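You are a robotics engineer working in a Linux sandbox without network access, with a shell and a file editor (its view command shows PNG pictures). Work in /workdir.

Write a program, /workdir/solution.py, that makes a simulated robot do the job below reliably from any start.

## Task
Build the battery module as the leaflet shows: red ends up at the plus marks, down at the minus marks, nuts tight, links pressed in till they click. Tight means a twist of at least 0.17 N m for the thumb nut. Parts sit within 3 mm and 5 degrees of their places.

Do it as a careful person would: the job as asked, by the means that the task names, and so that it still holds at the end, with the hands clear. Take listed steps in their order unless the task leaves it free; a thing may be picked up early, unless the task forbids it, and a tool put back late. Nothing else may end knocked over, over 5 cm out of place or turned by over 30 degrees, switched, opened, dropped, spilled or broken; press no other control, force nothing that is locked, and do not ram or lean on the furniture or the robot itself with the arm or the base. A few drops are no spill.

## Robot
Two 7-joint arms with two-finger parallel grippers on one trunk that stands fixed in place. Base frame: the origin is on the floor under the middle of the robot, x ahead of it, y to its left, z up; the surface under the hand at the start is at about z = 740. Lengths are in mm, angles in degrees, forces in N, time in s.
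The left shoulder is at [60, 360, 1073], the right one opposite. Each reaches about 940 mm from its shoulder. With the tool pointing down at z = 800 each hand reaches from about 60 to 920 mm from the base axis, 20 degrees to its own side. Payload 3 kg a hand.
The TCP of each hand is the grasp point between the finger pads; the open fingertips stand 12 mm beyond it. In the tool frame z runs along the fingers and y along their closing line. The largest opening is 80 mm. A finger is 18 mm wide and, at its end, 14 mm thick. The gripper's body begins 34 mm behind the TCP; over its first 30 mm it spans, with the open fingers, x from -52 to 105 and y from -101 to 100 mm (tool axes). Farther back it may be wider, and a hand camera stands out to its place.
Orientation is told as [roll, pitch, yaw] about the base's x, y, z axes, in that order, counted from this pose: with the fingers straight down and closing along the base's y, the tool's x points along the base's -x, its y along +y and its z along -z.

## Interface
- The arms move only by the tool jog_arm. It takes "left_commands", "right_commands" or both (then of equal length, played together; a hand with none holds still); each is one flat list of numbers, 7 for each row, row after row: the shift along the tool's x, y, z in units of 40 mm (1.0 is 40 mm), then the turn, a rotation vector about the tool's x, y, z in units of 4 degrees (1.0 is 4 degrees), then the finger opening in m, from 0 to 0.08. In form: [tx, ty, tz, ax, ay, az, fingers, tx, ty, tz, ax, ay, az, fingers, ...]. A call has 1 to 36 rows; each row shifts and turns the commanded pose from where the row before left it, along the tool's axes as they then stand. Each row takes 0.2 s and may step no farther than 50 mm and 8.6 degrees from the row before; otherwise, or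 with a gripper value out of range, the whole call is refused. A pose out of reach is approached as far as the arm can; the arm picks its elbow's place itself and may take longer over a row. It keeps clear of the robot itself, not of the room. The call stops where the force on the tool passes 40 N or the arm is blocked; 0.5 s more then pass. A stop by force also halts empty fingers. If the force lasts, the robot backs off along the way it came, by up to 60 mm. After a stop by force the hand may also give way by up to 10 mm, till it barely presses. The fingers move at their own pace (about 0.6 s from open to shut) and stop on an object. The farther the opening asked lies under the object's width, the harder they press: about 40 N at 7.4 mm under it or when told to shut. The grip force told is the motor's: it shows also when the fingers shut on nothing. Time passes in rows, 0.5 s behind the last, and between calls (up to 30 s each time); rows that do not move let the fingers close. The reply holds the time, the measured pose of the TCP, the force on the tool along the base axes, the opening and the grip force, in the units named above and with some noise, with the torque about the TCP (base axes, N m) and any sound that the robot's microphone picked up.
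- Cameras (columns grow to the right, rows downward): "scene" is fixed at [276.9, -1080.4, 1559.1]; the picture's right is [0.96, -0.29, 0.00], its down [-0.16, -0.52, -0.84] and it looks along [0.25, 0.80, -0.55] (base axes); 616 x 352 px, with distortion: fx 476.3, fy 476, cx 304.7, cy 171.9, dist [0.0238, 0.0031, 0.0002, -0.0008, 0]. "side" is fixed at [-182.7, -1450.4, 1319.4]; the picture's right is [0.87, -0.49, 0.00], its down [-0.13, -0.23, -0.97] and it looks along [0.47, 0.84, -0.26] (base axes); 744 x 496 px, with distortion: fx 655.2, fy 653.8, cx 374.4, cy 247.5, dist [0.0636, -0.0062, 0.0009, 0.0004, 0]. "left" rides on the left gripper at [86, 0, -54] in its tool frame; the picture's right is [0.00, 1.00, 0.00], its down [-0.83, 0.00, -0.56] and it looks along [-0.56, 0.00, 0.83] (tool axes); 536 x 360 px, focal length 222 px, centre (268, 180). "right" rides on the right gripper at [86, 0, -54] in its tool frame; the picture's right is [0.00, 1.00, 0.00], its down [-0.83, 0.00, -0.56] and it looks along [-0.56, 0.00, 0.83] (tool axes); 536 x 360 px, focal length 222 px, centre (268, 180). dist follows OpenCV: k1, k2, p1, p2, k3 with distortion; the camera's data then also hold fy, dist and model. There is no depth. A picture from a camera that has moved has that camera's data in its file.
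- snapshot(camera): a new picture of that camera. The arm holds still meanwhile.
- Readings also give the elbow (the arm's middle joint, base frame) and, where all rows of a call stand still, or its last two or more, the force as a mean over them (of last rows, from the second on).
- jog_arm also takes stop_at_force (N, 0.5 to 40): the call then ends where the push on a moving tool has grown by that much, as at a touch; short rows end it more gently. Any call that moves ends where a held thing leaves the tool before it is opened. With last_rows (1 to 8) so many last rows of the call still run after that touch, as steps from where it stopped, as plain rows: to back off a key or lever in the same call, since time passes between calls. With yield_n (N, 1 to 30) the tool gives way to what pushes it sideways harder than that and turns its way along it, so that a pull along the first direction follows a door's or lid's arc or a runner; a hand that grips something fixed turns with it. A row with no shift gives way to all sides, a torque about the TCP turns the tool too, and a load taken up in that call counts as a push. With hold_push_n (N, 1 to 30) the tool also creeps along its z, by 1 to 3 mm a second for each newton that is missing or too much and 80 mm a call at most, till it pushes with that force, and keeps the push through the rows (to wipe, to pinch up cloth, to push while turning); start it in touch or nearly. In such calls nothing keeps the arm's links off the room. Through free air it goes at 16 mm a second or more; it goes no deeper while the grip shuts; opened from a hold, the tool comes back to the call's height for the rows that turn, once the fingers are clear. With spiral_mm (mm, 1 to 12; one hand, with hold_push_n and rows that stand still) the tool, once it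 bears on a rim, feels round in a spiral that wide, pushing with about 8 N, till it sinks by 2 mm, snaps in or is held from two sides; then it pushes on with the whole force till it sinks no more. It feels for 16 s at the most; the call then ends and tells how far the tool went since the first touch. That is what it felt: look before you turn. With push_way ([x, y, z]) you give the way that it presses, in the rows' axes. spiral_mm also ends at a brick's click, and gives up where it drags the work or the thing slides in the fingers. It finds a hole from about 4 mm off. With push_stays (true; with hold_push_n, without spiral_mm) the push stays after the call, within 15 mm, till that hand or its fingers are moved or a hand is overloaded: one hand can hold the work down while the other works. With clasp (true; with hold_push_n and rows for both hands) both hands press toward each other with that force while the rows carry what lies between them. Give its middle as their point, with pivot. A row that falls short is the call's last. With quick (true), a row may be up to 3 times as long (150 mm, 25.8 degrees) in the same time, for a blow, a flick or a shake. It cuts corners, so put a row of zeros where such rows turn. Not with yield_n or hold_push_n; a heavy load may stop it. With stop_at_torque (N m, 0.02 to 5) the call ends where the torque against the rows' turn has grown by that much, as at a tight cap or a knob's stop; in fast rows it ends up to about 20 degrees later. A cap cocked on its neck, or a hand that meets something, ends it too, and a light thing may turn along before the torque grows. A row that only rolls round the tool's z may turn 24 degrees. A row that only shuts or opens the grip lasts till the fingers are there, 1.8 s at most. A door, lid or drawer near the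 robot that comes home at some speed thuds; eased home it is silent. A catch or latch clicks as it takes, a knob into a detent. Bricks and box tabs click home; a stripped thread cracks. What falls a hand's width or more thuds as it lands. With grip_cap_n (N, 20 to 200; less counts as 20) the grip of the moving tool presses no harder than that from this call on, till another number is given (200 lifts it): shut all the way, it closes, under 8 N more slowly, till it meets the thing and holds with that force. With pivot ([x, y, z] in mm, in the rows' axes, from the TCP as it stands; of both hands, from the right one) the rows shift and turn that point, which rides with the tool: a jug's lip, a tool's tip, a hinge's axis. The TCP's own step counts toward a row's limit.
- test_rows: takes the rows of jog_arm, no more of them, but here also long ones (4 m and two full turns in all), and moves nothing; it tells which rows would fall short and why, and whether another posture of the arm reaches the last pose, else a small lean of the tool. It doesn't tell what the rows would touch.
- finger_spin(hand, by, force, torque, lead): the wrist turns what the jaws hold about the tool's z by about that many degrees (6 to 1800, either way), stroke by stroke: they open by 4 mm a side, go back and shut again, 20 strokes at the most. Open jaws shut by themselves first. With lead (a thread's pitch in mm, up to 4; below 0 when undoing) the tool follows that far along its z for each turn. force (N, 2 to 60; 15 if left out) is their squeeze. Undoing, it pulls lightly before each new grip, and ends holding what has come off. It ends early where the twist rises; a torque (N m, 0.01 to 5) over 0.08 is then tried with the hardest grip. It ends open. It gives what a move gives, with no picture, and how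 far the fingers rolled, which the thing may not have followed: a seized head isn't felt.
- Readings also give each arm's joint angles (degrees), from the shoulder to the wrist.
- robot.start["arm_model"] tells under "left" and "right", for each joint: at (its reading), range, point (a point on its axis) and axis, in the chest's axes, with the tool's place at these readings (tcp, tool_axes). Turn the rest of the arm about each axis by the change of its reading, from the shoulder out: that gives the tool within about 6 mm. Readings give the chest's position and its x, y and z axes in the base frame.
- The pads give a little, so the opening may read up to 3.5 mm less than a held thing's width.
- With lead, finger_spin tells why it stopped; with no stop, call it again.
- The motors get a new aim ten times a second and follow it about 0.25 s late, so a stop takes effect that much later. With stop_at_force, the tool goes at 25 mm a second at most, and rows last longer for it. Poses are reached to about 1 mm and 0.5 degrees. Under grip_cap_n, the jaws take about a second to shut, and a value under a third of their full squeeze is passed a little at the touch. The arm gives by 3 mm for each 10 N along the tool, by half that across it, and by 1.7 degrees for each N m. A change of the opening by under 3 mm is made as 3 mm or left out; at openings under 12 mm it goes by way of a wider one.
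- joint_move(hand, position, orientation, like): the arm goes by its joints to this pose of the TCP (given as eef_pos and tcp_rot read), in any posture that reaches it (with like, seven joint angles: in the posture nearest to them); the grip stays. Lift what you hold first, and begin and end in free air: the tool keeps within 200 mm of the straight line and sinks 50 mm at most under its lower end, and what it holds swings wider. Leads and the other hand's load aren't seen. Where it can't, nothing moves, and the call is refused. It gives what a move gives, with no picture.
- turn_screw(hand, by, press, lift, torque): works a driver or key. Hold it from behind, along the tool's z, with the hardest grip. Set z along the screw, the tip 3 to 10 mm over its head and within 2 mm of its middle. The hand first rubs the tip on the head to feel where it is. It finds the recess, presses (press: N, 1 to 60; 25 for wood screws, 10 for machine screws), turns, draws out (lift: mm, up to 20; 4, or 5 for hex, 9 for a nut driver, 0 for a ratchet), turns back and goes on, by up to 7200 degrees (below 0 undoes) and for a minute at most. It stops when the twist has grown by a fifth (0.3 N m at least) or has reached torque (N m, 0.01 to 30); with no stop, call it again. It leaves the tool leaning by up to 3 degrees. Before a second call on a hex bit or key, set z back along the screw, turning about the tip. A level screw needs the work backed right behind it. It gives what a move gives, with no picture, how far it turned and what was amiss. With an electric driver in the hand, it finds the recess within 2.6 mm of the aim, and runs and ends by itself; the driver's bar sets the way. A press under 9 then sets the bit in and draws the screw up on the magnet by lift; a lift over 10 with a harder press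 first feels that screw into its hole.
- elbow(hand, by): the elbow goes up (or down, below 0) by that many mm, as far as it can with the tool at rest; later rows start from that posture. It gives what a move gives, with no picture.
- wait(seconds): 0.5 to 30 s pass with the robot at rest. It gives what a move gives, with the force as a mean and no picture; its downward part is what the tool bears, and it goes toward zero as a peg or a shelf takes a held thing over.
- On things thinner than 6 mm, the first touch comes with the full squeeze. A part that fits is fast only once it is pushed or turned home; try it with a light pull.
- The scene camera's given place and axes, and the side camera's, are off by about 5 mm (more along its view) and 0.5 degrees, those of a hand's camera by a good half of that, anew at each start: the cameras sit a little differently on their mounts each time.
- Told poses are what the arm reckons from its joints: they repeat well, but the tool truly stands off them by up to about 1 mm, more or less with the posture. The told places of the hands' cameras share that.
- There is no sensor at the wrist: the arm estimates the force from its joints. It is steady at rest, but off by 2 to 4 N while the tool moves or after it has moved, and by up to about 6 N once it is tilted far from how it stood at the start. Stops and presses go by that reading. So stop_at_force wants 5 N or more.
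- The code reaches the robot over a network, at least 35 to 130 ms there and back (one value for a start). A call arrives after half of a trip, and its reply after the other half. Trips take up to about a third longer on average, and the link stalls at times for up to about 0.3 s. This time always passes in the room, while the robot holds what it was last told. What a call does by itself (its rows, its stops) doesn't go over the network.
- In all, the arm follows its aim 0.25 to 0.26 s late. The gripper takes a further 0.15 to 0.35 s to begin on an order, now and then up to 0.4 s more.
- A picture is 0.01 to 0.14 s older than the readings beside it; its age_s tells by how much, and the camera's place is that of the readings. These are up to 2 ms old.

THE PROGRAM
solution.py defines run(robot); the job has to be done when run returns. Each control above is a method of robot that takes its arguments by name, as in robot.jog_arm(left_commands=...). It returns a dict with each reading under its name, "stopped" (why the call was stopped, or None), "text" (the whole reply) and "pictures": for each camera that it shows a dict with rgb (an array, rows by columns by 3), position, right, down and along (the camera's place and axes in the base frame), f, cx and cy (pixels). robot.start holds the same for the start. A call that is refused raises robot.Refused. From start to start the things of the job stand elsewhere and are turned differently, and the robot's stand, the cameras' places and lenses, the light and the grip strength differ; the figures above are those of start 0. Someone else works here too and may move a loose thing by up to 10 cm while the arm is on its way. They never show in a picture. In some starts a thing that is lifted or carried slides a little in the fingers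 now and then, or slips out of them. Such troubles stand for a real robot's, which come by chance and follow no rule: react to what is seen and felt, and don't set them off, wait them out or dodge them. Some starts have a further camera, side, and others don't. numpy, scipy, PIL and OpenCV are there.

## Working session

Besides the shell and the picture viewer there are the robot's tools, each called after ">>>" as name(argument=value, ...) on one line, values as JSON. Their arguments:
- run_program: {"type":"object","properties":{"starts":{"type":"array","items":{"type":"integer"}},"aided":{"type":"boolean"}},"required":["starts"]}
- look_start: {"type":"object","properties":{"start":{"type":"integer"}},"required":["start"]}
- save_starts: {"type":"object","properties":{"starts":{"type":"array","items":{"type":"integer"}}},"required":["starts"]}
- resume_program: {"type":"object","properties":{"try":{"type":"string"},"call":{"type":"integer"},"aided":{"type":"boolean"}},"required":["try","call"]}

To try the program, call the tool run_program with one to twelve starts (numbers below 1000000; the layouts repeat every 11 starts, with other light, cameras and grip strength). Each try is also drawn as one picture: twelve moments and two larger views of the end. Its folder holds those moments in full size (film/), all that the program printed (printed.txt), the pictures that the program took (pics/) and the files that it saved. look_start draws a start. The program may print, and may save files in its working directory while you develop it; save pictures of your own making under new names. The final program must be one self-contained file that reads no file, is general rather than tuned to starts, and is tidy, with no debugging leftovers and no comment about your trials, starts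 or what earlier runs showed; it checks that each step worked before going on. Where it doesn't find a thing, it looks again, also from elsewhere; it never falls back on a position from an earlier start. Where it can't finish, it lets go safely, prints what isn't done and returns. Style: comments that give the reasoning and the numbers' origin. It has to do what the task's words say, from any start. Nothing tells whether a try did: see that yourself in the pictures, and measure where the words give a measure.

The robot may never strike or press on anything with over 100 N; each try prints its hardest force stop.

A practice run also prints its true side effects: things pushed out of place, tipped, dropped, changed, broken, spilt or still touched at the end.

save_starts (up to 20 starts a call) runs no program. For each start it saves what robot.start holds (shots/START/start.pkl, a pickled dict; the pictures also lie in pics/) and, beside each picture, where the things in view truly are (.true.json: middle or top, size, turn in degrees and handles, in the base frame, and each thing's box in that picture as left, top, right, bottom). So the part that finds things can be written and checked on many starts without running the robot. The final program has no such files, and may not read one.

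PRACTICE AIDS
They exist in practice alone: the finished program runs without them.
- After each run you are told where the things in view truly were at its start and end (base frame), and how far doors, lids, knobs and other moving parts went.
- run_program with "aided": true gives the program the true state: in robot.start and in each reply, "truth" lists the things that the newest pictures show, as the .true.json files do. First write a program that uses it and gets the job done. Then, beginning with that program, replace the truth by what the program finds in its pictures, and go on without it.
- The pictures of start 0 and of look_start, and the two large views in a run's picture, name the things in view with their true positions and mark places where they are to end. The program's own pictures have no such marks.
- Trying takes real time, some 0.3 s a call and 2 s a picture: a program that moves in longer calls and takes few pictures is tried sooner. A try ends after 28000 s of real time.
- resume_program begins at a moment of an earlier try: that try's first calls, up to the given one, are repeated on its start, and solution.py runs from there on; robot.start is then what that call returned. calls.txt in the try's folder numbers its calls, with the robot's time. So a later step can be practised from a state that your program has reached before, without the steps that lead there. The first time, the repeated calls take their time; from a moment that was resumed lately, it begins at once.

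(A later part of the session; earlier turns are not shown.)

```bash
cd /workdir; cat src/c_vision.py
```

```text
# ---------------------------------------------------------------- pictures

# A hand camera in the tool frame, as told: its columns are right, down and along.
CAMERA = pose([86, 0, -53.5], np.transpose([[0, 1, 0], [-0.8266, 0, -0.5628], [-0.5628, 0, 0.8266]]))
# For each colour class, the mix of red, green and blue (the table being 1, 1, 1) that is
# higher on it than round it. Mixes that sum to zero do not see shadows on the table.
EDGE_MIX = {"teal": (-1, 1, 0), "red": (1, -1, 0), "warm": (0.5, 0, -0.5), "pale": (1, 0, -1),
            "white": (0, 1, 0), "mark": (1, 0, 0), "dark": (0, -1, 0), "hole": (0, -1, 0)}
# For each colour class that is searched for, the prisms that may look like it.
LOOKS = {"teal": ["teal"], "red": ["red", "warm"], "orange": ["warm"], "warm": ["red", "warm"],
         "pale": ["pale", "white"], "white": ["pale", "white"], "dark": ["dark", "hole", None]}


def grown(mask, pixels):
    return cv2.dilate(mask.astype(np.uint8), np.ones((2 * pixels + 1,) * 2, np.uint8)) > 0


def ramp(value, zero, one):
    return np.clip((value - zero) / (one - zero), 0, 1)


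class View:
    """One picture of a hand camera, with colours taken relative to the table's."""

    def __init__(self, picture, arm):
        self.arm, self.opening = arm, arm.width
        self.rgb = picture["rgb"].astype(np.float32)
        self.focal, self.centre = picture["f"], np.array([picture["cx"], picture["cy"]]) - 0.5
        axes = Rotation.from_matrix(np.transpose([picture[k] for k in ("right", "down", "along")]))
        self.told = pose(picture["position"], axes.as_matrix()) @ np.linalg.inv(pose(
            CAMERA[:3, 3], Rotation.from_matrix(CAMERA[:3, :3]).as_matrix()))
        self.lead = self.told[:3, 3] - arm.told[:3, 3]
        self.size = np.array(self.rgb.shape[1::-1])
        pixels = np.dstack(np.meshgrid(*map(np.arange, self.size)))
        self.rays = np.dstack([(pixels - self.centre) / self.focal, np.ones(pixels.shape[:2])]).astype(np.float32)
        self.classify()
        self.cover([])

    @property
    def tool(self):
        return pose(self.told[:3, 3] + self.arm.bias, self.told[:3, :3])

    @property
    def camera(self):
        return self.tool @ nudged(CAMERA, self.arm.mount)

    def classify(self):
        """Rate each pixel, from 0 to 1, for each colour class. Light and colour cast change, so the
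        bounds are logarithms of ratios to the table, set between the things' measured colours."""
        smooth = cv2.GaussianBlur(self.rgb, (0, 0), 0.6) + 6  # the 6 calms the grain of dark pixels
        if self.arm.table_colour is None:
            spots = pose([[x, y, TABLE] for x in range(350, 900, 10) for y in range(-450, 450, 10)])
            u, v, _, seen = self.pixels(spots[:, :3, 3])
            self.arm.table_colour = np.median(smooth[v[seen], u[seen]], 0)
        logs = np.log(smooth / self.arm.table_colour)
        like = (np.ptp(logs, axis=2) < 0.12) & (abs(logs[..., 1]) < 0.7)
        self.table = np.median(smooth[like], 0) if like.sum() > 2000 else self.arm.table_colour
        red, light, blue = np.moveaxis(np.log(smooth / self.table), 2, 0)
        red, blue = red - light, blue - light
        teal, warm = ramp(red, -0.25, -0.6), ramp(red, 0.45, 0.75)
        grey = ramp(red - blue, 0.1, 0.22) * (1 - warm)
        # A nut's top is a dark grey; its sides mirror the table, but far darker than a shadow.
        dark = np.maximum(ramp(light, -1.1, -1.6), grey * ramp(light, -0.5, -0.8))
        self.classes = {
            "teal": teal, "red": warm * ramp(blue, -0.6, -0.35), "orange": warm * ramp(blue, -0.35, -0.6),
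            "warm": ramp(red - blue, 0.5, 0.9), "pale": grey * ramp(light, -0.9, -0.6),
            "white": grey * ramp(light, -0.15, 0.1), "dark": dark * (1 - teal) * (1 - warm),
            "hole": ramp(light, 0.1, -0.3), "table": ramp(np.hypot(red, blue), 0.16, 0.08) * ramp(light, -1.2, -0.9)}
        self.classes["mark"] = np.maximum(self.classes["red"], grey * ramp(light, 0.1, 0.3))

    def edge_image(self, colour):
        return self.rgb @ (np.array(EDGE_MIX[colour]) / self.table).astype(np.float32)

    def project(self, points, camera=None):
        """Column, row and depth of points in the base frame."""
        camera = self.camera if camera is None else camera
        local = (points - camera[:3, 3]) @ camera[:3, :3]
        depth = local[..., 2:]
        return np.concatenate([self.centre + self.focal * local[..., :2] / np.maximum(depth, 1), depth], -1)

    def pixels(self, points):
        """The nearest pixel (column, row) of each point, its depth, and whether it is in view."""
        spots = self.project(points)
        inside = np.all((spots[..., :2] > 0) & (spots[..., :2] < self.size - 1), -1) & (spots[..., 2] > 10)
        u, v = np.moveaxis(np.clip(spots[..., :2] + 0.5, 0, self.size - 1).astype(int), -1, 0)
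        return u, v, spots[..., 2], inside

    def render(self, prisms, frame):
        """For each pixel, the depth at which its ray meets the prisms (else infinite), and
        the number of the prism that it meets."""
        depth = np.full(self.rays.shape[:2], np.inf, np.float32)
        number = np.full(depth.shape, -1, np.int8)
        eye = np.linalg.inv(frame) @ self.camera
        for k, prism in enumerate(prisms):
            spots = self.project(prism.corners, eye)
            low, high = np.zeros(2, int), self.size
            if spots[:, 2].min() > 1:
                low = np.clip(spots[:, :2].min(0), 0, self.size).astype(int)
                high = np.clip(spots[:, :2].max(0) + 2, 0, self.size).astype(int)
            if spots[:, 2].max() < 1 or (high <= low).any():
                continue
            window = np.s_[low[1]:high[1], low[0]:high[0]]
            slope = np.tensordot((prism.normals @ eye[:3, :3]).astype(np.float32), self.rays[window], (1, 2))
            reach = (prism.levels - prism.normals @ eye[:3, 3]).astype(np.float32)[:, None, None] / (slope + 1e-9)
            enter, leave = np.where(slope < 0, reach, 0).max(0), np.where(slope < 0, np.inf, reach).min(0)
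            front = (enter < leave) & (enter < depth[window])
            depth[window][front], number[window][front] = enter[front], k
        return depth, number

    def cover(self, things):
        """Start afresh from what is known to stand in the picture: the hand and these things."""
        hand = self.render([block(*box) for box in hand_boxes(self.opening)[:8]], self.tool)[0]
        self.depth = cv2.erode(hand, np.ones((5, 5), np.uint8))
        self.clutter = np.isfinite(self.depth)  # where any colour may show: the hand, the leaflet
        self.claimed = dict.fromkeys(self.classes, self.clutter)
        for thing in things:
            self.add(thing)

    def add(self, thing):
        """Let a thing hide what is behind it, and claim the pixels of its colours."""
        depth, number = self.render(thing.shape.prisms, thing.pose)
        front = depth < self.depth
        self.depth = np.minimum(self.depth, depth)
        for colour, looks in LOOKS.items() if front.any() else ():
            mask = np.array([prism.colour in looks for prism in thing.shape.prisms] + [False])[number]
            self.claimed[colour] = (self.claimed[colour] & grown(~front, 2)) | grown(mask & front, 2)
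        if thing.shape is LEAFLET:
            self.clutter = self.clutter | grown(number == 0, 2)

    def strange(self, colour):
        """Pixels of a colour that no known thing accounts for."""
        return (self.classes[colour] > 0.5) & ~self.claimed[colour] & ~self.clutter


# ---------------------------------------------------------------- fitting outlines

def outline_samples(spots, merge):
    """Points 2 px apart on the outlines of convex point sets, as (set, corner, next corner,
    share of the way, normal). With merge, points that another set covers are left out."""
    hulls = [cv2.convexHull(s[:, :2].astype(np.float32), returnPoints=False).ravel() for s in spots]
    edges = []
    for points, hull in zip(spots, hulls):
        start, side = points[hull, :2], points[np.roll(hull, -1), :2] - points[hull, :2]
        length = np.maximum(size(side), 1e-6)
        edges.append((start, side, length, np.c_[side[:, 1], -side[:, 0]] / length[:, None]))
    for k, (hull, (start, side, length, normal)) in enumerate(zip(hulls, edges)):
        ends = np.cumsum(length)
        way = np.arange(1, ends[-1], max(2, ends[-1] / 400))
        i = np.searchsorted(ends, way)
        left = ends[i] - way
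        keep = (length[i] < 6) | (np.minimum(left, length[i] - left) > 1.5)  # blur rounds the corners
        share = 1 - left / length[i]
        beyond = start[i] + share[:, None] * side[i] + normal[i]
        for j, (other, _, _, outward) in enumerate(edges):
            if merge and j != k:
                keep &= (beyond @ outward.T - np.sum(other * outward, 1)).max(1) > 1
        yield hull[i][keep], np.roll(hull, -1)[i][keep], share[keep, None], normal[i][keep]


def nearest_edge(image, points, normals, reach):
    """How far along each normal the image falls most steeply, and by how much per pixel."""
    steps = np.arange(-reach - 1, reach + 1.01, 0.25)
    line = (points[:, None] + steps[:, None] * normals[:, None]).astype(np.float32)
    values = map_coordinates(image, [line[..., 1], line[..., 0]], order=3, cval=np.nan, prefilter=False)
    fall, steps = values[:, :-4] - values[:, 4:], steps[2:-2]
    peak = (fall[:, 1:-1] >= fall[:, :-2]) & (fall[:, 1:-1] >= fall[:, 2:])
    worth = np.where(peak, fall[:, 1:-1], 0) * np.exp(-0.5 * (steps[1:-1] / reach) ** 2)
    best, each = worth.argmax(1) + 1, np.arange(len(points))
    a, b, c = (np.nan_to_num(fall[each, best + k]) for k in (-1, 0, 1))
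    shift = steps[best] + 0.25 * np.clip((a - c) / np.minimum(2 * (a - 2 * b + c), -1e-9), -1, 1)
    return shift, np.where(worth.max(1) > 0, b, 0)


class Outline:
    """Prisms whose joint outline is to match the edges in a view. `where` gives, for the
    unknowns, the camera's pose in the prisms' frame. `sides` may pick samples by their normal."""

    def __init__(self, view, prisms, where, merge=True, sides=None):
        self.view, self.prisms, self.where, self.merge, self.sides = view, prisms, where, merge, sides
        self.images = {colour: view.edge_image(colour) for colour in EDGE_MIX.keys() & {p.colour for p in prisms}}

    def equations(self, unknowns, reach):
        """For each sample: how it moves with each unknown, a 1, and how far off the edge lies."""
        view = self.view
        cameras = [self.where(unknowns + nudge) for nudge in 0.01 * np.eye(len(unknowns) + 1)[:, 1:]]
        prisms = [p for p in self.prisms if view.project(p.corners, cameras[0])[:, 2].min() > 10
                  and p.facing * (cameras[0][2, 3] - p.z[0]) >= 0]
        spots = [np.array([view.project(p.corners, camera) for camera in cameras]) for p in prisms]
        for prism, corners, (a, b, share, normals) in zip(
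                prisms, spots, outline_samples([s[0] for s in spots], self.merge)):
            if prism.colour not in self.images:
                continue
            points = corners[:, a] * (1 - share) + corners[:, b] * share
            good = np.all((points[0, :, :2] > 2) & (points[0, :, :2] < view.size - 3), 1)
            if self.sides:
                good &= self.sides(normals)
            else:
                for aside in both(2):  # neither side of the edge may be hidden
                    u, v = np.clip(points[0, :, :2] + aside * normals + 0.5, 0, view.size - 1).astype(int).T
                    good &= view.depth[v, u] > points[0, :, 2] - 3
            if good.any():
                points, normals = points[:, good, :2], normals[good]
                shift, fall = nearest_edge(self.images[prism.colour], points[0], normals, reach)
                slope = np.sum((points[1:] - points[0]) * normals, 2).T / 0.01
                yield np.c_[slope, np.ones(len(shift)), np.where(fall > 0.035, shift, np.nan)]  # weaker: grain


def fit(outlines, doubt, reaches=(5, 3, 2, 2)):
    """Unknowns (expected at 0, within `doubt`) that lay the outlines on the edges, by robust
    least squares, looking `reaches` px for an edge. Also gives the share that lies on one.
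    Light and blur move all edges in or out by some 0.4 px; that is one more unknown."""
    unknowns, stiffness = np.zeros(len(doubt)), np.r_[doubt, 0.4] ** -2.0
    for reach in reaches:
        rows = np.vstack([np.zeros((0, len(doubt) + 2))]
                         + [row for outline in outlines for row in outline.equations(unknowns, reach)])
        found = rows[np.isfinite(rows[:, -1])]
        if len(found) < 10:
            return unknowns, 0.0
        slope, shift, step = found[:, :-1], found[:, -1], 0 * stiffness
        for _ in range(8):
            rest = shift - slope @ step
            # Neighbouring samples err alike, so each counts as good to 1 px only.
            weighted = slope.T / (1 + (rest / max(0.3, 1.5 * np.median(abs(rest)))) ** 2)
            step = np.linalg.solve(weighted @ slope + np.diag(stiffness),
                                   weighted @ shift - stiffness * np.r_[unknowns, 0])
        unknowns = unknowns + step[:-1]
    return unknowns, np.sum(1 / (1 + (rest / 0.8) ** 4)) / len(rows)


def refine(shape, views, frame, doubt, reaches=(5, 3, 2, 2), about=None):
    """The pose near `frame` that fits the views best, after the share of its outline that
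    lies on edges. The doubt is in shifts and turns along the axes of the pose `about`."""
    about = pose(frame[:3, 3]) if about is None else about
    local = np.linalg.inv(about) @ frame

    def moved(x):
        return about @ pose(x[:3], turn(x[3:])) @ local

    outlines, prints = [], [prism for prism in shape.prisms if prism.facing]
    for view in views:
        def where(x, camera=view.camera):
            return np.linalg.inv(moved(x)) @ camera

        if view.pixels(carry(frame, shape.probes[:, :3]))[3].any():
            outlines += [Outline(view, shape.solids, where), Outline(view, prints, where, merge=False)]
    change, share = fit(outlines, doubt, reaches)
    return share, moved(change)


# ---------------------------------------------------------------- finding things

RANDOM = np.random.default_rng(0)
SLIDING = np.array([1, 1, 0.02, 0.02, 0.02, 1])  # how a thing that rests on the table can move
ANYHOW = np.ones(6)
SEATED = np.array([0.2, 0.2, 0.6, 0.3, 0.3, 0.2])  # a pocket, stud or hole leaves it little but its height


def agreement(shape, views, frames):
    """For each pose, the share of its surface in view that shows the shape's colours.
    What is hidden, or has that colour for a known reason, counts neither way."""
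    hit, seen = np.zeros(len(frames)), np.zeros(len(frames))
    points = carry(frames, shape.probes[:, :3]).astype(np.float32)
    normals = (shape.probes[:, 3:] @ frames[:, :3, :3].transpose(0, 2, 1)).astype(np.float32)
    for view in views:
        u, v, depth, inside = view.pixels(points)
        sight = view.camera[:3, 3].astype(np.float32) - points
        facing = np.sum(sight * normals, 2) / size(sight)
        weight = np.clip(2 * facing, 0, 1) * (inside & (depth < view.depth[v, u] - 3))
        for colour in sorted(set(shape.colours)):
            these = shape.colours == colour
            spots = v[:, these], u[:, these]
            counts = weight[:, these] * ~view.claimed[colour][spots]
            hit += np.sum(counts * view.classes[colour][spots], 1)
            seen += counts.sum(1)
    return hit / (seen + 0.06 * len(shape.probes) * np.sqrt(len(views)))  # the unseen earns nothing


def overlap(shape, views, frame):
    """How well the silhouette matches: the share of it that has the shape's colours, less the
    share of a 4 mm margin that has them too. Up to 1; near 0 where little of it is in view."""
    good, area = 0.0, 0.15
    for view in views:
        depth, number = view.render(shape.prisms, frame)
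        whole, shown = number >= 0, depth < view.depth - 3
        if not shown.any():
            continue
        matches = [view.classes[prism.colour][shown & (number == k) & ~view.claimed[prism.colour]]
                   for k, prism in enumerate(shape.prisms) if prism.colour]
        matches = np.concatenate(matches)
        if len(matches):
            scale = view.focal / np.median(depth[whole])  # px per mm
            margin = grown(shown, int(np.ceil(4 * scale))) & ~whole
            spill = (margin & view.strange(shape.seed)).sum() / max(margin.sum(), 1)
            weight = scale * len(matches) / max(whole.sum(), shape.area * scale ** 2 / 3)
            good, area = good + weight * (matches.mean() - spill), area + weight
    return good / area


def blobs(shape, view):
    """For each unexplained patch of the shape's colour that suits its size: the camera's place,
    the rays through the patch, and a weight, which is full from half the shape's area on."""
    count, labels, stats, middles = cv2.connectedComponentsWithStats(view.strange(shape.seed).astype(np.uint8))
    camera = view.camera
    for k in np.flatnonzero(stats[1:, cv2.CC_STAT_AREA] > 12) + 1:
        ray = camera[:3, :3] @ view.rays[int(middles[k, 1]), int(middles[k, 0])]
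        depth = (TABLE + 15 - camera[2, 3]) / min(ray[2], -0.01)
        area = stats[k, cv2.CC_STAT_AREA] * (depth / view.focal) ** 2
        if shape is LEAFLET:
            fits = stats[k, cv2.CC_STAT_AREA] > 3000
        else:
            fits = 100 < area < 5 * shape.area and on_table(camera[:3, 3] + depth * ray, -120)
        if fits:
            yield camera[:3, 3], view.rays[labels == k] @ camera[:3, :3].T, min(area / shape.area, 0.5)


def guesses(shape, views, count, resting):
    """Poses that put a point of the shape's surface on an unexplained pixel of its colour."""
    patches = [patch for view in views for patch in blobs(shape, view)]
    if not patches:
        return np.zeros((0, 4, 4))
    origins, bundles, weights = zip(*patches)
    shares = RANDOM.multinomial(count, np.array(weights) / sum(weights))
    origins = np.repeat(origins, shares, 0)
    rays = np.vstack([RANDOM.choice(bundle, share) for bundle, share in zip(bundles, shares)])
    if resting:
        odds = np.exp([-rarity / 0.03 for _, _, rarity in shape.rests])
        rests = RANDOM.choice(len(odds), count, p=odds / odds.sum())
        yaws = RANDOM.uniform(*both(40 if shape is LEAFLET else 180), (count, 1))  # it faces the robot
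        axes = turn(yaws * EZ) @ np.array([rest[0] for rest in shape.rests])[rests]
        height = TABLE + np.array([rest[1] for rest in shape.rests])[rests]
    else:
        axes = Rotation.from_quat(RANDOM.normal(size=(count, 4))).as_matrix()
        height = TABLE - (shape.corners @ axes[:, 2].T).min(0) + 100 * RANDOM.random(count) ** 3
    anchors = np.einsum("nij,nj->ni", axes, RANDOM.choice(shape.anchors, count))
    reach = (height + anchors[:, 2] - origins[:, 2]) / np.minimum(rays[:, 2], -0.01)
    frames = pose(origins + rays * reach[:, None] - anchors, axes)
    return frames[on_table(frames[:, :3, 3]) & (reach > 0)]


def on_table(points, margin=0):
    """The table between its front edge and its sides, up to 10 cm beyond the hands' reach.
    What stands farther back is the workshop's stock."""
    x, y = points[..., 0], points[..., 1]
    return (x > 260 + margin) & (y > margin - 610) & (y < 680 - margin) & (np.hypot(x, y) < 1020 - margin)


def climb(shape, views, frames, freedom):
    """Improve each pose by ever smaller random steps."""
    scores = agreement(shape, views, frames)
    for stride in np.geomspace(max(5, shape.lever / 8), 1, 5 + int(shape.lever / 60)):
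        steps = RANDOM.normal(size=(len(frames), 24, 6)) * freedom * np.repeat([stride, 80 * stride / shape.lever], 3)
        variants = nudged(np.repeat(frames, 24, 0), steps.reshape(-1, 6))
        results = agreement(shape, views, variants).reshape(-1, 24)
        better = results.max(1) > scores
        frames[better] = variants.reshape(-1, 24, 4, 4)[np.arange(len(frames)), results.argmax(1)][better]
        scores = np.maximum(scores, results.max(1))
    order = np.argsort(-scores)
    return frames[order], scores[order]


def peaks(shape, views, frames, freedom, count):
    """Of many rough poses, up to `count` that differ and match well, the best first."""
    def neighbours(frame, others):  # one patch must not crowd out all the others
        return np.sum(size(np.reshape(others, (-1, 4, 4))[:, :3, 3] - frame[:3, 3]) < np.clip(shape.lever, 30, 100))

    if not len(frames):
        return []
    chosen, distinct = [], []
    for frame in frames[np.argsort(-agreement(shape, views, frames))]:
        if len(chosen) < 4 * count and neighbours(frame, chosen) < max(4, 32 / count):
            chosen.append(frame)
    for frame, score in zip(*climb(shape, views, np.array(chosen), freedom)):
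        if score > 0.2 and len(distinct) < count and neighbours(frame, distinct) < 3:
            distinct += [frame] * all(apart(shape, frame, other) > 9 for other in distinct)
    return sorted(((overlap(shape, views, frame), frame) for frame in distinct), key=first, reverse=True)


def judge(shape, views, frame, freedom):
    """The refined pose, after its quality: the mean of how its area and its edges match,
    less a malus for reaching into the table. A true pose gets about 0.7 to 0.9, a false one
    seldom over 0.5; the bars for quality are set by that."""
    reaches = (20, 12, 6, 3, 2) if shape is LEAFLET else (6, 4, 2, 2)
    share, frame = refine(shape, views, frame, max(5, shape.lever / 10) * freedom, reaches)
    area, sunk = overlap(shape, views, frame), TABLE - carry(frame, shape.corners)[:, 2].min()
    return min((area + share) / 2, 1.5 * area) - 0.04 * max(sunk - 1.5, 0), frame


def best_pose(shape, views, rough, spread=3):
    """The pose of a part near a rough one, after its quality. The ways of resting differ
    little in outline, so each gets a search of its own, and the rarer ones must match better.
    A poor match means that the part leans on something or stands on it."""
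    best = (0.0, rough)
    for axes, height, rarity in shape.rests:
        places = np.c_[rough[:2, 3] + spread * RANDOM.normal(size=(300, 2)), np.full(300, TABLE + height)]
        frames = pose(places, turn(RANDOM.uniform(0, 360, (300, 1)) * EZ) @ axes)
        for area, frame in peaks(shape, views, frames, SLIDING, 3)[:2]:
            if area > best[0] - 0.25:
                quality, frame = judge(shape, views, frame, SLIDING)
                best = max(best, (quality - rarity, frame), key=first)
    if best[0] < 0.7:
        frames = nudged(rough, RANDOM.normal(size=(500, 6)) * RANDOM.random((500, 1)) * np.repeat([6, 30], 3))
        for _, frame in peaks(shape, views, frames, ANYHOW, 3):
            quality, frame = judge(shape, views, frame, ANYHOW)
            best = max(best, (quality - 0.08, frame), key=first)
    if shape is FRAME:  # its row of holes also fits one pitch off
        for frame in best[1] @ pose([[26, 0, 0], [-26, 0, 0]]):
            best = max(best, judge(shape, views, frame, SLIDING), key=first)
    return best


def settled(shape, frame, degrees=10):
    """The pose of rest on the table that lies within so many degrees of this one, or else this one."""
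    up = frame[2, :3]  # in the part's axes
    for axes, height, _ in shape.rests:
        level = axes[2] if abs(axes[2, 2]) > 0.9 else np.r_[up[:2] / max(size(up[:2]), 0.01), axes[2, 2]]
        if abs(frame[2, 3] - TABLE - height) < 2.5 and angle(up, level) < degrees:
            return pose([*frame[:2, 3], TABLE + height], frame[:3, :3] @ turn(swing(level, up)))
    return frame


def renewed(shape, view, frame):
    """A part's pose from one close picture, after its quality. One picture tells height
    poorly, so what was known of the way it rests holds unless it matches clearly worse."""
    rest = settled(shape, frame, 6)
    kept = judge(shape, [view], rest, ANYHOW / 2 if rest is frame else SLIDING)
    other = best_pose(shape, [view], frame)
    alike = apart(shape, kept[1], other[1]) < 10
    return kept if kept[0] > other[0] - (0.12 if alike else 0.05) else other


def apart(shape, a, b):
    """How far two poses differ, in mm, but for the shape's symmetry."""
    tilt = angle(a[:3, 2], b[:3, 2])
    spin = 0 if shape in (CELL, NUT) else 90 - abs(90 - angle(a[:3, 0], b[:3, 0]))
    return size(a[:3, 3] - b[:3, 3]) + shape.lever * np.radians(max(tilt, spin))


def find(shape, views, count=1, seats=(), least=0.5):
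    """Up to `count` things of a shape. Those in the seats or at rest on the table are looked for
    first, and a middling match is taken only when two searches have shown no better one."""
    found, matches = [], [judge(shape, views, seat, SEATED) for seat in seats]
    DBG(shape.name, 'seats', [round(q, 2) for q, _ in matches]) if matches else 0  #DEV

    def accept(bar):
        for quality, frame in sorted(matches, key=first, reverse=True):
            if quality > max(bar, least) and len(found) < count and overlap(shape, views, frame) > 0.25:
                found.append(Thing(shape, frame))
                for view in views:
                    view.add(found[-1])

    accept(0.68)
    for resting, bar in (True, 0.68), (True, 0.56), (False, 0.56), (True, 0.5), (False, 0.5):
        if len(found) < count and (resting or shape in PARTS):
            frames = guesses(shape, views, 3000, resting)
            for _, frame in peaks(shape, views, frames, SLIDING if resting else ANYHOW, 6 + 2 * count):
                known = any(apart(shape, frame, other) < 9 for _, other in matches)
                if len(found) < count and not known and overlap(shape, views, frame) > 0.25:
                    matches.append(best_pose(shape, views, frame) if shape in PARTS
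                                   else judge(shape, views, frame, SLIDING))
                    DBG(shape.name,round(matches[-1][0],2),(matches[-1][1][:3,3].round(1),round(angle(matches[-1][1][:3,2],EZ))),resting)  #DEV
                    accept(0.68)
            accept(bar)
    return found


def pad_outlines(view, mount):
    """The outer edges of the black finger pads: the one thing in view that rides with the tool.
    The camera sees a pad's front and top; their sizes are as measured in the tool frame."""
    def where(x):
        return nudged(CAMERA, mount(x))

    outlines, gap = [], view.opening / 2
    for way in both(1):
        front = block(at(8.45), sorted(way * np.array([gap + 1, gap + 9.3])), (-4, 10.1), "dark")
        top = block((-8.4, 8), sorted(way * np.array([gap + 1, gap + 7.94])), at(-5.1), "dark")
        for side, end in ((front, -1), (top, 1)):
            outlines.append(Outline(view, [side], where,
                                    sides=lambda n, way=way, end=end: (way * n[:, 0] > 0.3) | (end * n[:, 1] > 0.95)))
    return outlines


def mount_from_pads(views):
    """A first value for how the camera sits off its told place, which may be 8 mm."""
    best = (0, np.zeros(6))
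    for start in itertools.product((0, -5, 5), (0, -5, 5), (0,), (0,), (0,), (0,)):
        outlines = [outline for view in views for outline in pad_outlines(view, lambda x: start + x)]
        change, support = fit(outlines, [4, 4, 4, 0.1, 0.1, 0.1], (9, 6, 4, 2))
        best = max(best, (support, start + change), key=first)
    return best[1]


def calibrate(arm, views, holder):
    """Fit the camera's mount to the finger pads and to the holder's marks, seen from several
    sides. Returns where the holder then stands for this arm."""
    marks, start = [prism for prism in holder.shape.prisms if prism.facing], arm.mount

    def holder_at(x):
        return nudged(holder.pose, [*x[6:9], 0, 0, x[9]])

    outlines = pad_outlines(views[-1], lambda x: start + x[:6]) + pad_outlines(views[-2], lambda x: start + x[:6])
    for view in views:
        outlines.append(Outline(view, marks, lambda x, tool=view.tool: np.linalg.inv(holder_at(x)) @ tool
                                @ nudged(CAMERA, start + x[:6]), merge=False))
    change, support = fit(outlines, [2, 2, 2, 0.5, 0.5, 0.5, 5, 5, 2, 2], (6, 4, 3, 2, 2))
    if support < 0.4:
        raise Trouble("the holder's marks are not seen clearly")
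    arm.mount = start + change[:6]
    return holder_at(change)


def plus_marks(views, holder):
    """For each pocket, whether its mark is a red plus (else it is a white minus)."""
    votes = np.zeros(6)
    spots = np.array([[[x + dx, 31 + dy, 8.3] for dx in both(6) for dy in both(5)] for x in SLOTS])
    for view in views:
        u, v, depth, inside = view.pixels(carry(holder.pose, spots))
        clear = inside & (depth < view.depth[v, u] + 5)
        votes += np.sum(clear * (view.classes["red"][v, u] - view.classes["white"][v, u]), 1)
    return votes > 0
```

```bash
cd /workdir; cat w/reg.py; cat src/z_dev.py; ls -la --time-style=full-iso runs/029_start67/ runs/029_start67/pics | awk '{print $5,$7,$9}' | tail -100; free -m
```

```text
import sys,time,pickle,glob
sys.path.insert(0,'/workdir/w'); from rec import truth
from show import montage
exec(''.join(open('/workdir/src/'+f).read() for f in ('a_head.py','b_shapes.py','c_vision.py','d_arm.py','e_plan.py','f_job.py')))
np.set_printoptions(precision=1,suppress=True,linewidth=170)
L=[]
DBG=lambda *a:L.append(a)
log=LOGSURVEY=lambda *a:0
class A: pass
SH={s.name:s for s in (CELL,FRAME,NUT,LINK,RACK,LEAFLET,holder_shape(np.where([0,1,0,1,0,1],'red','white')))}
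def view(run,n):
    d=pickle.load(open(f'/workdir/runs/{run}/d{n:03d}.pkl','rb'))
    a=A(); a.width=d['width']; a.mount=d['mount']; a.bias=d['bias']; a.table_colour=d['table']; a.told=np.eye(4); a.side=d['side']
    v=View(d['pic'],a); v.d=d; v.things=[Thing(SH[n],p) for n,p in d['things']]
    return v
def surveys(run):
    """lists of picture numbers that belong to one search"""
    out=[];last=None
    for f in sorted(glob.glob(f'/workdir/runs/{run}/v*_survey.jpg')):
        n=int(f.split('/')[-1][1:4]); d=pickle.load(open(f'/workdir/runs/{run}/d{n:03d}.pkl','rb'))
        key=pickle.dumps(d['things'])
        if key!=last: out.append([])
        out[-1].append(n); last=key
    return out
def draw(v,things,sc=1):
    im=cv2.resize(np.ascontiguousarray(v.rgb[:,:,::-1]).astype(np.uint8),None,fx=sc,fy=sc,interpolation=cv2.INTER_CUBIC)
    for t in things:
        eye=np.linalg.inv(t.pose)@v.camera
        for p in t.shape.prisms:
            q=v.project(carry(t.pose,p.corners))
            if q[:,2].min()<10 or p.facing*(eye[2,3]-p.z[0])<0: continue
            h=cv2.convexHull(((q[:,:2]+.5)*sc-.5).astype(np.float32))
            cv2.polylines(im,[np.round(h*16).astype(np.int32)],True,(0,255,0),1,cv2.LINE_AA,4)
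    return cv2.rotate(im,cv2.ROTATE_180)
def job_of(v,built=0):
    job=Job.__new__(Job); T=v.things
    job.holder=T[0]; job.scenery=[t for t in T if t.shape is LEAFLET]; job.loose=[]
    job.list_goals(np.array([0,1,0,1,0,1],bool))
    job.built=[Thing(g.shape,g.pose) for g in job.goals[:built]]; job.goals=job.goals[built:]
    return job
def first_search(run,s):
    V=[view(run,n) for n in surveys(run)[0]]
    job=job_of(V[0]); t=time.time(); L.clear(); ok=job.search(V)
    txt=''
    for sh in (FRAME,RACK,CELL,LINK,NUT):
        f=[x for x in job.things() if x.shape is sh]; T=[x for x in truth(s) if sh.name.split()[-1] in x['name'].split()[-1]]
        txt+=f' | {sh.name.split()[-1]} {len(f)}'
        for th in f if T else ():
            x=min(T,key=lambda x:np.linalg.norm(x['centre']-th.place)); e=np.linalg.norm(x['centre']-th.place); dt=angle(th.pose[:3,2],EZ)-x['tilt']
            if e>3 or abs(dt)>8: txt+=f' [{e:.0f}mm t{dt:.0f} at {th.place.round()}]'
        txt+=' q'+','.join('%.2f'%l[1] for l in L if l[0]==sh.name and len(l)>3)[:60].replace('0.','.')
    print(run,ok,'%.0fs'%(time.time()-t),txt,flush=True)
    return V,job
if __name__=='__main__':
    for a in sys.argv[1:]:
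        V,job=first_search(a,int(a.split('start')[1])%11)
    montage([draw(v,job.things()) for v in V],4)


# ======== DEV
import pickle, time, traceback
np.set_printoptions(precision=2, suppress=True, linewidth=200)
_LOG = open('log.txt', 'w'); _N = [0]; _JOB = [None]; _CLOCK = [0]
def log(*a): print('%6.1f' % _CLOCK[0], *a, file=_LOG, flush=True)
def DBG(*a): log('     cand', *a)
def _ypr(T):
    return '%s tilt %.1f yaw %.1f' % (T[:3, 3].round(1), angle(T[:3, 2], EZ), np.degrees(np.arctan2(T[1, 0], T[0, 0])))
def LOGGO(arm, miss, options):
    r = arm.reply; _CLOCK[0] = r['clock']
    heard = [l for l in r['text'].split('\n') if 'heard' in l]
    if np.linalg.norm(miss[:3]) > 2.5 and not r['stopped'] and not options: log('    MISS', short(r), r[arm.side + '_joint angles'])
    log('    go', arm.side[0], arm.tool[:3, 3].round(1), np.round(r[arm.side + '_tcp_rot']), 'miss', miss.round(1), 'w %.1f' % arm.width, 'F', np.round(r[arm.side + '_ft_force']), 'j', [round(j) for j in arm.joints[4:]], options or '', (r['stopped'] or '')[:70], heard or '')
def _draw(v, things, name, sc=2, cols=((0, 255, 0), (255, 0, 255))):
    im = cv2.resize(np.ascontiguousarray(v.rgb[:, :, ::-1]).astype(np.uint8), None, fx=sc, fy=sc, interpolation=cv2.INTER_CUBIC)
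    for t, col in things:
        eye = np.linalg.inv(t.pose) @ v.camera
        for p in t.shape.prisms:
            q = v.project(carry(t.pose, p.corners))
            if q[:, 2].min() < 10 or p.facing * (eye[2, 3] - p.z[0]) < 0: continue
            h = cv2.convexHull(((q[:, :2] + .5) * sc - .5).astype(np.float32))
            cv2.polylines(im, [np.round(h * 16).astype(np.int32)], True, cols[col], 1, cv2.LINE_AA, 4)
    _N[0] += 1
    cv2.imwrite('v%03d_%s.jpg' % (_N[0], name), cv2.rotate(im, cv2.ROTATE_180), [1, 90])
    return _N[0]
def _keep(n, view, **more):
    a = view.arm
    pickle.dump(dict(pic=view.picture, side=a.side, mount=a.mount, bias=a.bias, width=view.opening, table=a.table_colour,
                     things=[(t.shape.name, t.pose) for t in _JOB[0].things()], **more), open('d%03d.pkl' % n, 'wb'))
def LOGSURVEY(job, views):
    for t in job.things(): log('  found', t.shape.name, _ypr(t.pose))
    for v in views: _keep(_draw(v, [(t, 0) for t in job.things()], 'survey', 1), v, kind='survey')
def LOGLOOK(tag, view, part, quality, frame):
    n = _draw(view, [(part, 1), (Thing(part.shape, frame), 0)], tag)
    _keep(n, view, kind=tag, shape=part.shape.name, before=part.pose, after=frame)
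    log('  %s#%d' % (tag, n), part.shape.name, 'q %.2f' % quality, _ypr(frame), 'moved', (frame - part.pose)[:3, 3].round(1))
def LOGLOAD(view, part, share, expected, frame):
    n = _draw(view, [(Thing(part.shape, expected), 1), (Thing(part.shape, frame), 0)], 'load')
    _keep(n, view, kind='load', shape=part.shape.name, before=expected, after=frame)
    R = view.tool[:3, :3]
    log('  load#%d' % n, part.shape.name, 'share %.2f' % share, 'shift(tool)', (R.T @ (frame - expected)[:3, 3]).round(2), 'turn', (R.T @ rotvec(frame[:3, :3] @ expected[:3, :3].T)).round(2))
def LOGFIT(tag, arm, goal, tool): log(' ', tag, goal.name, 'left %.1f' % goal.height(arm.load), (arm.tool - tool)[:2, 3], short(arm.reply)[:200] if tag == 'spiral' else '')
def TIGHT(job, arm, goal): pass
def PRESS(job, arm, goal): pass
def LOGMOVE(move, part, seat):
    a = move.arm; place = move.target @ move.grasp
    f = lambda T: '%s lean %.0f yaw %.0f' % (T[:3, 3].round(1), angle(T[:3, 2], -EZ), a.wrist_angles(T)[1])
    log('  move', a.side, part.shape.name, 'pick', f(move.pick), 'open', move.opening, '->', 'SEAT' if seat else 'table', f(place))
_View_init = View.__init__
def _vi(self, picture, arm): self.picture = picture; _View_init(self, picture, arm)
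View.__init__ = _vi
_Job_init = Job.__init__
def _ji(self, robot): _JOB[0] = self; _Job_init(self, robot)
Job.__init__ = _ji
def _state(job):
    f = lambda L: [(t.shape.name, t.pose) for t in L]
    return dict(arms=[(a.mount, a.bias, a.lead, a.table_colour, a.aim, a.opening, a.grasp) for a in job.arms], holder=job.holder and job.holder.pose,
                scenery=f(job.scenery), built=f(job.built), loose=f(job.loose), held=[a.part and a.part.shape.name for a in job.arms], goals=len(job.goals))
def _restore(job, st):
    SH = {s.name: s for s in (CELL, FRAME, NUT, LINK, RACK, LEAFLET)}
    f = lambda L: [Thing(SH[n], p) for n, p in L]
    for a, v, h in zip(job.arms, st['arms'], st.get('held', [None, None])):
        a.mount, a.bias, a.lead, a.table_colour, a.aim, a.opening, a.grasp = v
        if h: a.part = Thing(SH[h], a.tool @ np.linalg.inv(a.grasp))
    plus = np.array([0, 1, 0, 1, 0, 1], bool)
    job.holder = Thing(holder_shape(np.where(plus, 'red', 'white')), st['holder'])
    job.scenery, job.built, job.loose = f(st['scenery']), f(st['built']), f(st['loose'])
    job.list_goals(plus); job.goals = job.goals[len(job.built):]
_STATES = {}; _CALLS = [0]
def MARK():
    _STATES[_CALLS[0]] = _state(_JOB[0]); pickle.dump(_STATES, open('states.pkl', 'wb')); log('MARK call', _CALLS[0])
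class _Proxy:
    def __init__(self, r): self._r = r; self.start = r.start; self.Refused = r.Refused
    def __getattr__(self, name):
        def call(**k):
            _CALLS[0] += 1
            if _CALLS[0] > LIMIT: raise SystemExit
            r = getattr(self._r, name)(**k)
            if name not in ('jog_arm', 'snapshot', 'test_rows') or 'hold_push_n' in k or 'fell short' in r['text'] or 'short by' in r['text'] and name == 'jog_arm':
                _CLOCK[0] = r.get('clock', _CLOCK[0]); log('    TEXT', name, short(r))
            return r
        return call
def short(r): return ' | '.join(l for l in r['text'].split('\n') if not l.startswith(('left_', 'right_', 'chest', 'clock')))
LIMIT = 1500
RESUME = None
_run = run
def run(robot):
    t = time.time(); robot = _Proxy(robot)
    try:
        if RESUME:
            import base64
            _CALLS[0] = RESUME[0]
            job = Job(robot); _restore(job, pickle.loads(base64.b64decode(RESUME[1])))
            resumed(job)
        else: _run(robot)
    except SystemExit: log('EXIT')
    except Exception: log(traceback.format_exc()); print(traceback.format_exc()[-400:])
    MARK()
    log('wall %.0f cpu %.0f' % (time.time() - t, time.process_time()))
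def resumed(job): job.work()
40762 20:15:19.769202832 v003_survey.jpg
44401 20:15:19.785665096 v004_survey.jpg
51629 20:15:19.799048115 v005_survey.jpg
49130 20:15:19.820726167 v006_survey.jpg
38127 20:15:19.834396406 v007_survey.jpg
37969 20:15:19.853202834 v008_survey.jpg
48063 20:15:19.869660796 v009_survey.jpg
43170 20:15:19.883360245 v010_survey.jpg
55113 20:15:19.909552313 v011_survey.jpg
52693 20:15:19.926820609 v012_survey.jpg
89553 20:15:46.765203666 v013_close.jpg
81628 20:16:23.645103318 v014_load.jpg
118955 20:16:59.329205910 v015_close.jpg
42192 20:22:11.829441340 v016_survey.jpg
44591 20:22:11.838346853 v017_survey.jpg
50026 20:22:11.847159835 v018_survey.jpg
45962 20:22:11.857215573 v019_survey.jpg
35026 20:22:11.868933837 v020_survey.jpg
37456 20:22:11.877133690 v021_survey.jpg
46458 20:22:11.893993376 v022_survey.jpg
41063 20:22:11.900941290 v023_survey.jpg
  
  
  
4096 20:23:26.578193915 .
4096 20:24:09.485219210 ..
195 00:00:00.000000000 000_left.json
248542 00:00:00.000000000 000_left.png
192 00:00:00.000000000 000_right.json
321678 00:00:00.000000000 000_right.png
272 00:00:00.000000000 000_scene.json
347491 00:00:00.000000000 000_scene.png
274 00:00:00.000000000 000_side.json
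591402 00:00:00.000000000 000_side.png
196 00:00:00.000000000 008_right.json
298759 00:00:00.000000000 008_right.png
196 00:00:00.000000000 013_right.json
310457 00:00:00.000000000 013_right.png
192 00:00:00.000000000 018_right.json
313069 00:00:00.000000000 018_right.png
195 00:00:00.000000000 022_right.json
308477 00:00:00.000000000 022_right.png
193 00:00:00.000000000 030_left.json
234705 00:00:00.000000000 030_left.png
193 00:00:00.000000000 035_left.json
242773 00:00:00.000000000 035_left.png
191 00:00:00.000000000 040_left.json
254758 00:00:00.000000000 040_left.png
193 00:00:00.000000000 045_left.json
243845 00:00:00.000000000 045_left.png
191 00:00:00.000000000 055_right.json
312863 00:00:00.000000000 055_right.png
192 00:00:00.000000000 059_right.json
321861 00:00:00.000000000 059_right.png
195 00:00:00.000000000 065_right.json
319760 00:00:00.000000000 065_right.png
190 00:00:00.000000000 074_left.json
256379 00:00:00.000000000 074_left.png
195 00:00:00.000000000 079_left.json
266130 00:00:00.000000000 079_left.png
196 00:00:00.000000000 084_left.json
261739 00:00:00.000000000 084_left.png
196 00:00:00.000000000 090_left.json
230671 00:00:00.000000000 090_left.png
197 00:00:00.000000000 099_left.json
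227640 00:00:00.000000000 099_left.png
199 00:00:00.000000000 116_right.json
306055 00:00:00.000000000 116_right.png
193 00:00:00.000000000 124_right.json
302225 00:00:00.000000000 124_right.png
195 00:00:00.000000000 128_right.json
310888 00:00:00.000000000 128_right.png
194 00:00:00.000000000 133_right.json
312970 00:00:00.000000000 133_right.png
194 00:00:00.000000000 137_right.json
304240 00:00:00.000000000 137_right.png
194 00:00:00.000000000 145_left.json
229422 00:00:00.000000000 145_left.png
193 00:00:00.000000000 149_left.json
240617 00:00:00.000000000 149_left.png
193 00:00:00.000000000 154_left.json
252043 00:00:00.000000000 154_left.png
194 00:00:00.000000000 158_left.json
242184 00:00:00.000000000 158_left.png
192 00:00:00.000000000 163_left.json
229473 00:00:00.000000000 163_left.png
194 00:00:00.000000000 167_left.json
257791 00:00:00.000000000 167_left.png
196 00:00:00.000000000 171_left.json
249217 00:00:00.000000000 171_left.png
192 00:00:00.000000000 176_left.json
231619 00:00:00.000000000 176_left.png
193 00:00:00.000000000 183_right.json
298244 00:00:00.000000000 183_right.png
197 00:00:00.000000000 188_right.json
320300 00:00:00.000000000 188_right.png
197 00:00:00.000000000 192_right.json
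320464 00:00:00.000000000 192_right.png
192 00:00:00.000000000 196_right.json
299840 00:00:00.000000000 196_right.png
               total        used        free      shared  buff/cache   available
Mem:            3984         384        2928          13         913        3599
Swap:              0           0           0
```

```bash
cd /workdir; grep -h "^ *[0-9.]* wall" runs/02[459]_*/log.txt | awk '{print $3,$5}' | sort -k2 -n | tail -30 | tr '\n' ';'; echo; grep -v " go \|elbow" runs/029_start67/log.txt | cut -c1-200 | tail -90; ls -la --time-style=full-iso runs/029_start67/log.txt runs/029_start67/calls.txt; cat runs/029_start67/printed.txt; head -5 runs/029_start67/calls.txt
```

```text
3 1;3 1;3 1;3 1;3 1;2087 71;950 88;1958 102;2278 108;2461 124;2351 126;2278 137;2313 143;2504 159;2439 165;2400 167;2459 175;2451 179;2904 179;2536 184;2497 189;2688 201;2640 230;2646 235;2526 391;2440 656;4752 1569;4091 1795;3921 1938;5034 2281;
  98.8      cand cell seats [np.float64(0.0), np.float64(0.0), np.float64(0.0), np.float64(0.0), np.float64(0.0)]
  98.8      cand cell 0.8 (array([585.2,  53.2, 775. ]), 0) True
  98.8      cand cell 0.79 (array([699.4, 326.9, 779.9]), 180) True
  98.8      cand cell 0.81 (array([559.6, 399.7, 775. ]), 0) True
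  98.8      cand cell 0.76 (array([589.4, 242.9, 779.9]), 180) True
  98.8      cand cell 0.77 (array([699.5, 243. , 780. ]), 180) True
  98.8      cand cell 0.75 (array([443.2, 225.6, 775.1]), 0) True
  98.8      cand link 0.81 (array([ 663.7, -169.7,  751.5]), 0) True
  98.8      cand link 0.74 (array([487.9,  56. , 747.8]), 93) True
  98.8      cand link 0.82 (array([551. , -81. , 747.8]), 94) True
  98.8      cand thumb nut 0.85 (array([ 554. , -235. ,  748.1]), 1) True
  98.8      cand thumb nut 0.84 (array([ 485.1, -240.4,  748.3]), 1) True
  98.8   found holder [669.5  50.2 740. ] tilt 0.0 yaw 90.0
  98.8   found leaflet [775.8 -52.4 739.4] tilt 90.0 yaw -5.7
  98.8   found rack [589.6 285.6 739.8] tilt 0.2 yaw -90.0
  98.8   found rack [698.9 285.4 739.9] tilt 0.2 yaw -89.9
  98.8   found top frame [471.7 162.5 747.3] tilt 0.3 yaw -7.2
  98.8   found cell [585.2  53.2 775. ] tilt 0.1 yaw 137.6
  98.8   found cell [699.4 326.9 779.9] tilt 179.7 yaw 157.0
  98.8   found cell [559.6 399.7 775. ] tilt 0.4 yaw 159.8
  98.8   found cell [589.4 242.9 779.9] tilt 179.9 yaw -106.8
  98.8   found cell [699.5 243.  780. ] tilt 179.8 yaw -115.8
  98.8   found cell [443.2 225.6 775.1] tilt 0.2 yaw 84.4
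  98.8   found link [ 663.7 -169.7  751.5] tilt 0.4 yaw -61.4
  98.8   found link [487.9  56.  747.8] tilt 92.9 yaw 13.2
  98.8   found link [551.  -81.  747.8] tilt 93.6 yaw -109.4
  98.8   found thumb nut [ 554.  -235.   748.1] tilt 1.5 yaw 160.8
  98.8   found thumb nut [ 485.1 -240.4  748.3] tilt 0.7 yaw -17.1
  98.8   move left top frame pick [471.7 162.5 756.3] lean 18 yaw -187 open 52.0 -> table [ 387.3 -105.3  851. ] lean 72 yaw 30
 125.5   close#13 top frame q 0.94 [471.9 162.1 747.9] tilt 0.2 yaw -7.2 moved [ 0.1 -0.4  0.6]
 140.9   load#14 top frame share 0.95 shift(tool) [-0.68 -0.03  0.36] turn [-0.   -0.03 -0.07]
 161.9     TEXT joint_move 
 161.9   move right top frame pick [ 379.5 -109.8  877. ] lean 75 yaw -60 open 30.6 -> table [ 405.5 -109.8  758. ] lean 15 yaw 180
 169.7   close#15 top frame q 0.23 [ 375.4 -100.9  877.1] tilt 89.7 yaw -3.0 moved [-4.1  9.  26.1]
 169.7      cand top frame 0.2 (array([ 309.4, -108.8,  747.5]), 0) False
 179.7     TEXT joint_move 
 201.7     TEXT joint_move 
 218.5      cand top frame 0.35 (array([ 380.3, -123.5,  851. ]), 90) True
 218.5      cand top frame 0.39 (array([695.8,  36.4, 746.2]), 1) True
 218.5      cand top frame 0.39 (array([ 375.6, -107.9,  876.9]), 90) True
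 218.5      cand top frame 0.39 (array([ 375.8, -108.8,  877.1]), 90) True
 218.5      cand top frame 0.28 (array([695.6, 140.5, 746.9]), 179) True
 218.5      cand top frame 0.25 (array([695.2, 115.2, 745.9]), 1) True
 218.5      cand top frame 0.39 (array([686. , 262.6, 757.6]), 90) True
 218.5      cand top frame 0.35 (array([ 368.2, -110.7,  876.9]), 90) True
 218.5      cand top frame 0.38 (array([696.6,  50.4, 746.7]), 180) True
 218.5      cand top frame 0.25 (array([591.1, 314.7, 748.3]), 1) True
 218.5      cand top frame 0.4 (array([ 376.5, -110.3,  876.9]), 89) False
 218.5      cand top frame 0.39 (array([ 375.6, -107.9,  877. ]), 90) False
 218.5      cand top frame 0.41 (array([686. , 249.5, 757.2]), 90) False
 218.5      cand top frame 0.34 (array([685.6, 257.6, 757.3]), 90) False
 218.5      cand top frame 0.35 (array([ 368. , -110.1,  877.1]), 90) True
 218.5      cand top frame 0.42 (array([685.9, 240.4, 757.8]), 90) True
 218.5      cand top frame 0.34 (array([648.3,  75.6, 745.3]), 180) True
 218.5      cand top frame 0.33 (array([733.2, 699.8, 746.9]), 0) False
 218.5      cand top frame 0.33 (array([643.3,  60.9, 746.8]), 179) False
 218.5      cand top frame 0.4 (array([686. , 258.3, 757.5]), 90) False
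 218.5      cand top frame 0.33 (array([685.7, 700.3, 747.1]), 0) False
 218.5      cand top frame 0.41 (array([685.8, 248.3, 758. ]), 90) False
 218.5      cand rack 0.72 (array([589.6, 285.8, 740. ]), 0) True
 218.5      cand rack 0.69 (array([699.2, 285.1, 739.9]), 1) True
 218.5      cand cell seats [np.float64(0.0), np.float64(0.0), np.float64(0.0), np.float64(0.0), np.float64(0.0)]
 218.5      cand cell 0.82 (array([559.4, 399.8, 775.1]), 0) True
 218.5      cand cell 0.78 (array([585.2,  53.1, 775. ]), 0) True
 218.5      cand cell 0.71 (array([589.3, 243.3, 780. ]), 180) True
 218.5      cand cell 0.75 (array([699.5, 326.9, 780. ]), 180) True
 218.5      cand cell 0.7 (array([443.3, 226.3, 775. ]), 1) True
 218.5      cand cell 0.69 (array([699.6, 243. , 780. ]), 180) True
 218.5      cand link 0.81 (array([ 663.4, -169.3,  751.3]), 0) True
 218.5      cand link 0.81 (array([550.7, -81.3, 747.7]), 93) True
 218.5      cand link 0.79 (array([487.9,  55.7, 747.7]), 93) True
 218.5      cand thumb nut 0.8 (array([ 554.2, -235.1,  748.4]), 0) True
 218.5      cand thumb nut 0.8 (array([ 485.3, -240.6,  748.3]), 1) True
 218.5   found holder [669.5  50.2 740. ] tilt 0.0 yaw 90.0
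 218.5   found leaflet [775.8 -52.4 739.4] tilt 90.0 yaw -5.7
 218.5   found rack [589.6 285.8 740. ] tilt 0.4 yaw 90.1
 218.5   found rack [699.2 285.1 739.9] tilt 0.5 yaw -90.2
 218.5   found cell [559.4 399.8 775.1] tilt 0.0 yaw -153.7
 218.5   found cell [585.2  53.1 775. ] tilt 0.3 yaw 34.8
 218.5   found cell [589.3 243.3 780. ] tilt 179.8 yaw -107.9
 218.5   found cell [699.5 326.9 780. ] tilt 179.7 yaw 178.2
 218.5   found cell [443.3 226.3 775. ] tilt 0.8 yaw -19.9
 218.5   found cell [699.6 243.  780. ] tilt 179.6 yaw 118.5
 218.5   found link [ 663.4 -169.3  751.3] tilt 0.5 yaw 118.3
 218.5   found link [550.7 -81.3 747.7] tilt 92.7 yaw -110.0
 218.5   found link [487.9  55.7 747.7] tilt 93.3 yaw 12.7
 218.5   found thumb nut [ 554.2 -235.1  748.4] tilt 0.3 yaw 157.5
 218.5   found thumb nut [ 485.3 -240.6  748.3] tilt 0.8 yaw -21.8
 271.1     TEXT joint_move 
 291.0      cand top frame 0.44 (array([695.4,  40.6, 746.4]), 179) True
-rw-r--r-- 1 agent agent  3135 1970-01-01 00:00:00.000000000 +0000 runs/029_start67/calls.txt
-rw-r--r-- 1 agent agent 26125 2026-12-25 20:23:38.829426262 +0000 runs/029_start67/log.txt
staging: the top frame is not where it was
1 1.0 s elbow
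2 2.8 s jog_arm
3 3.6 s joint_move
4 4.5 s elbow
5 5.5 s jog_arm
```

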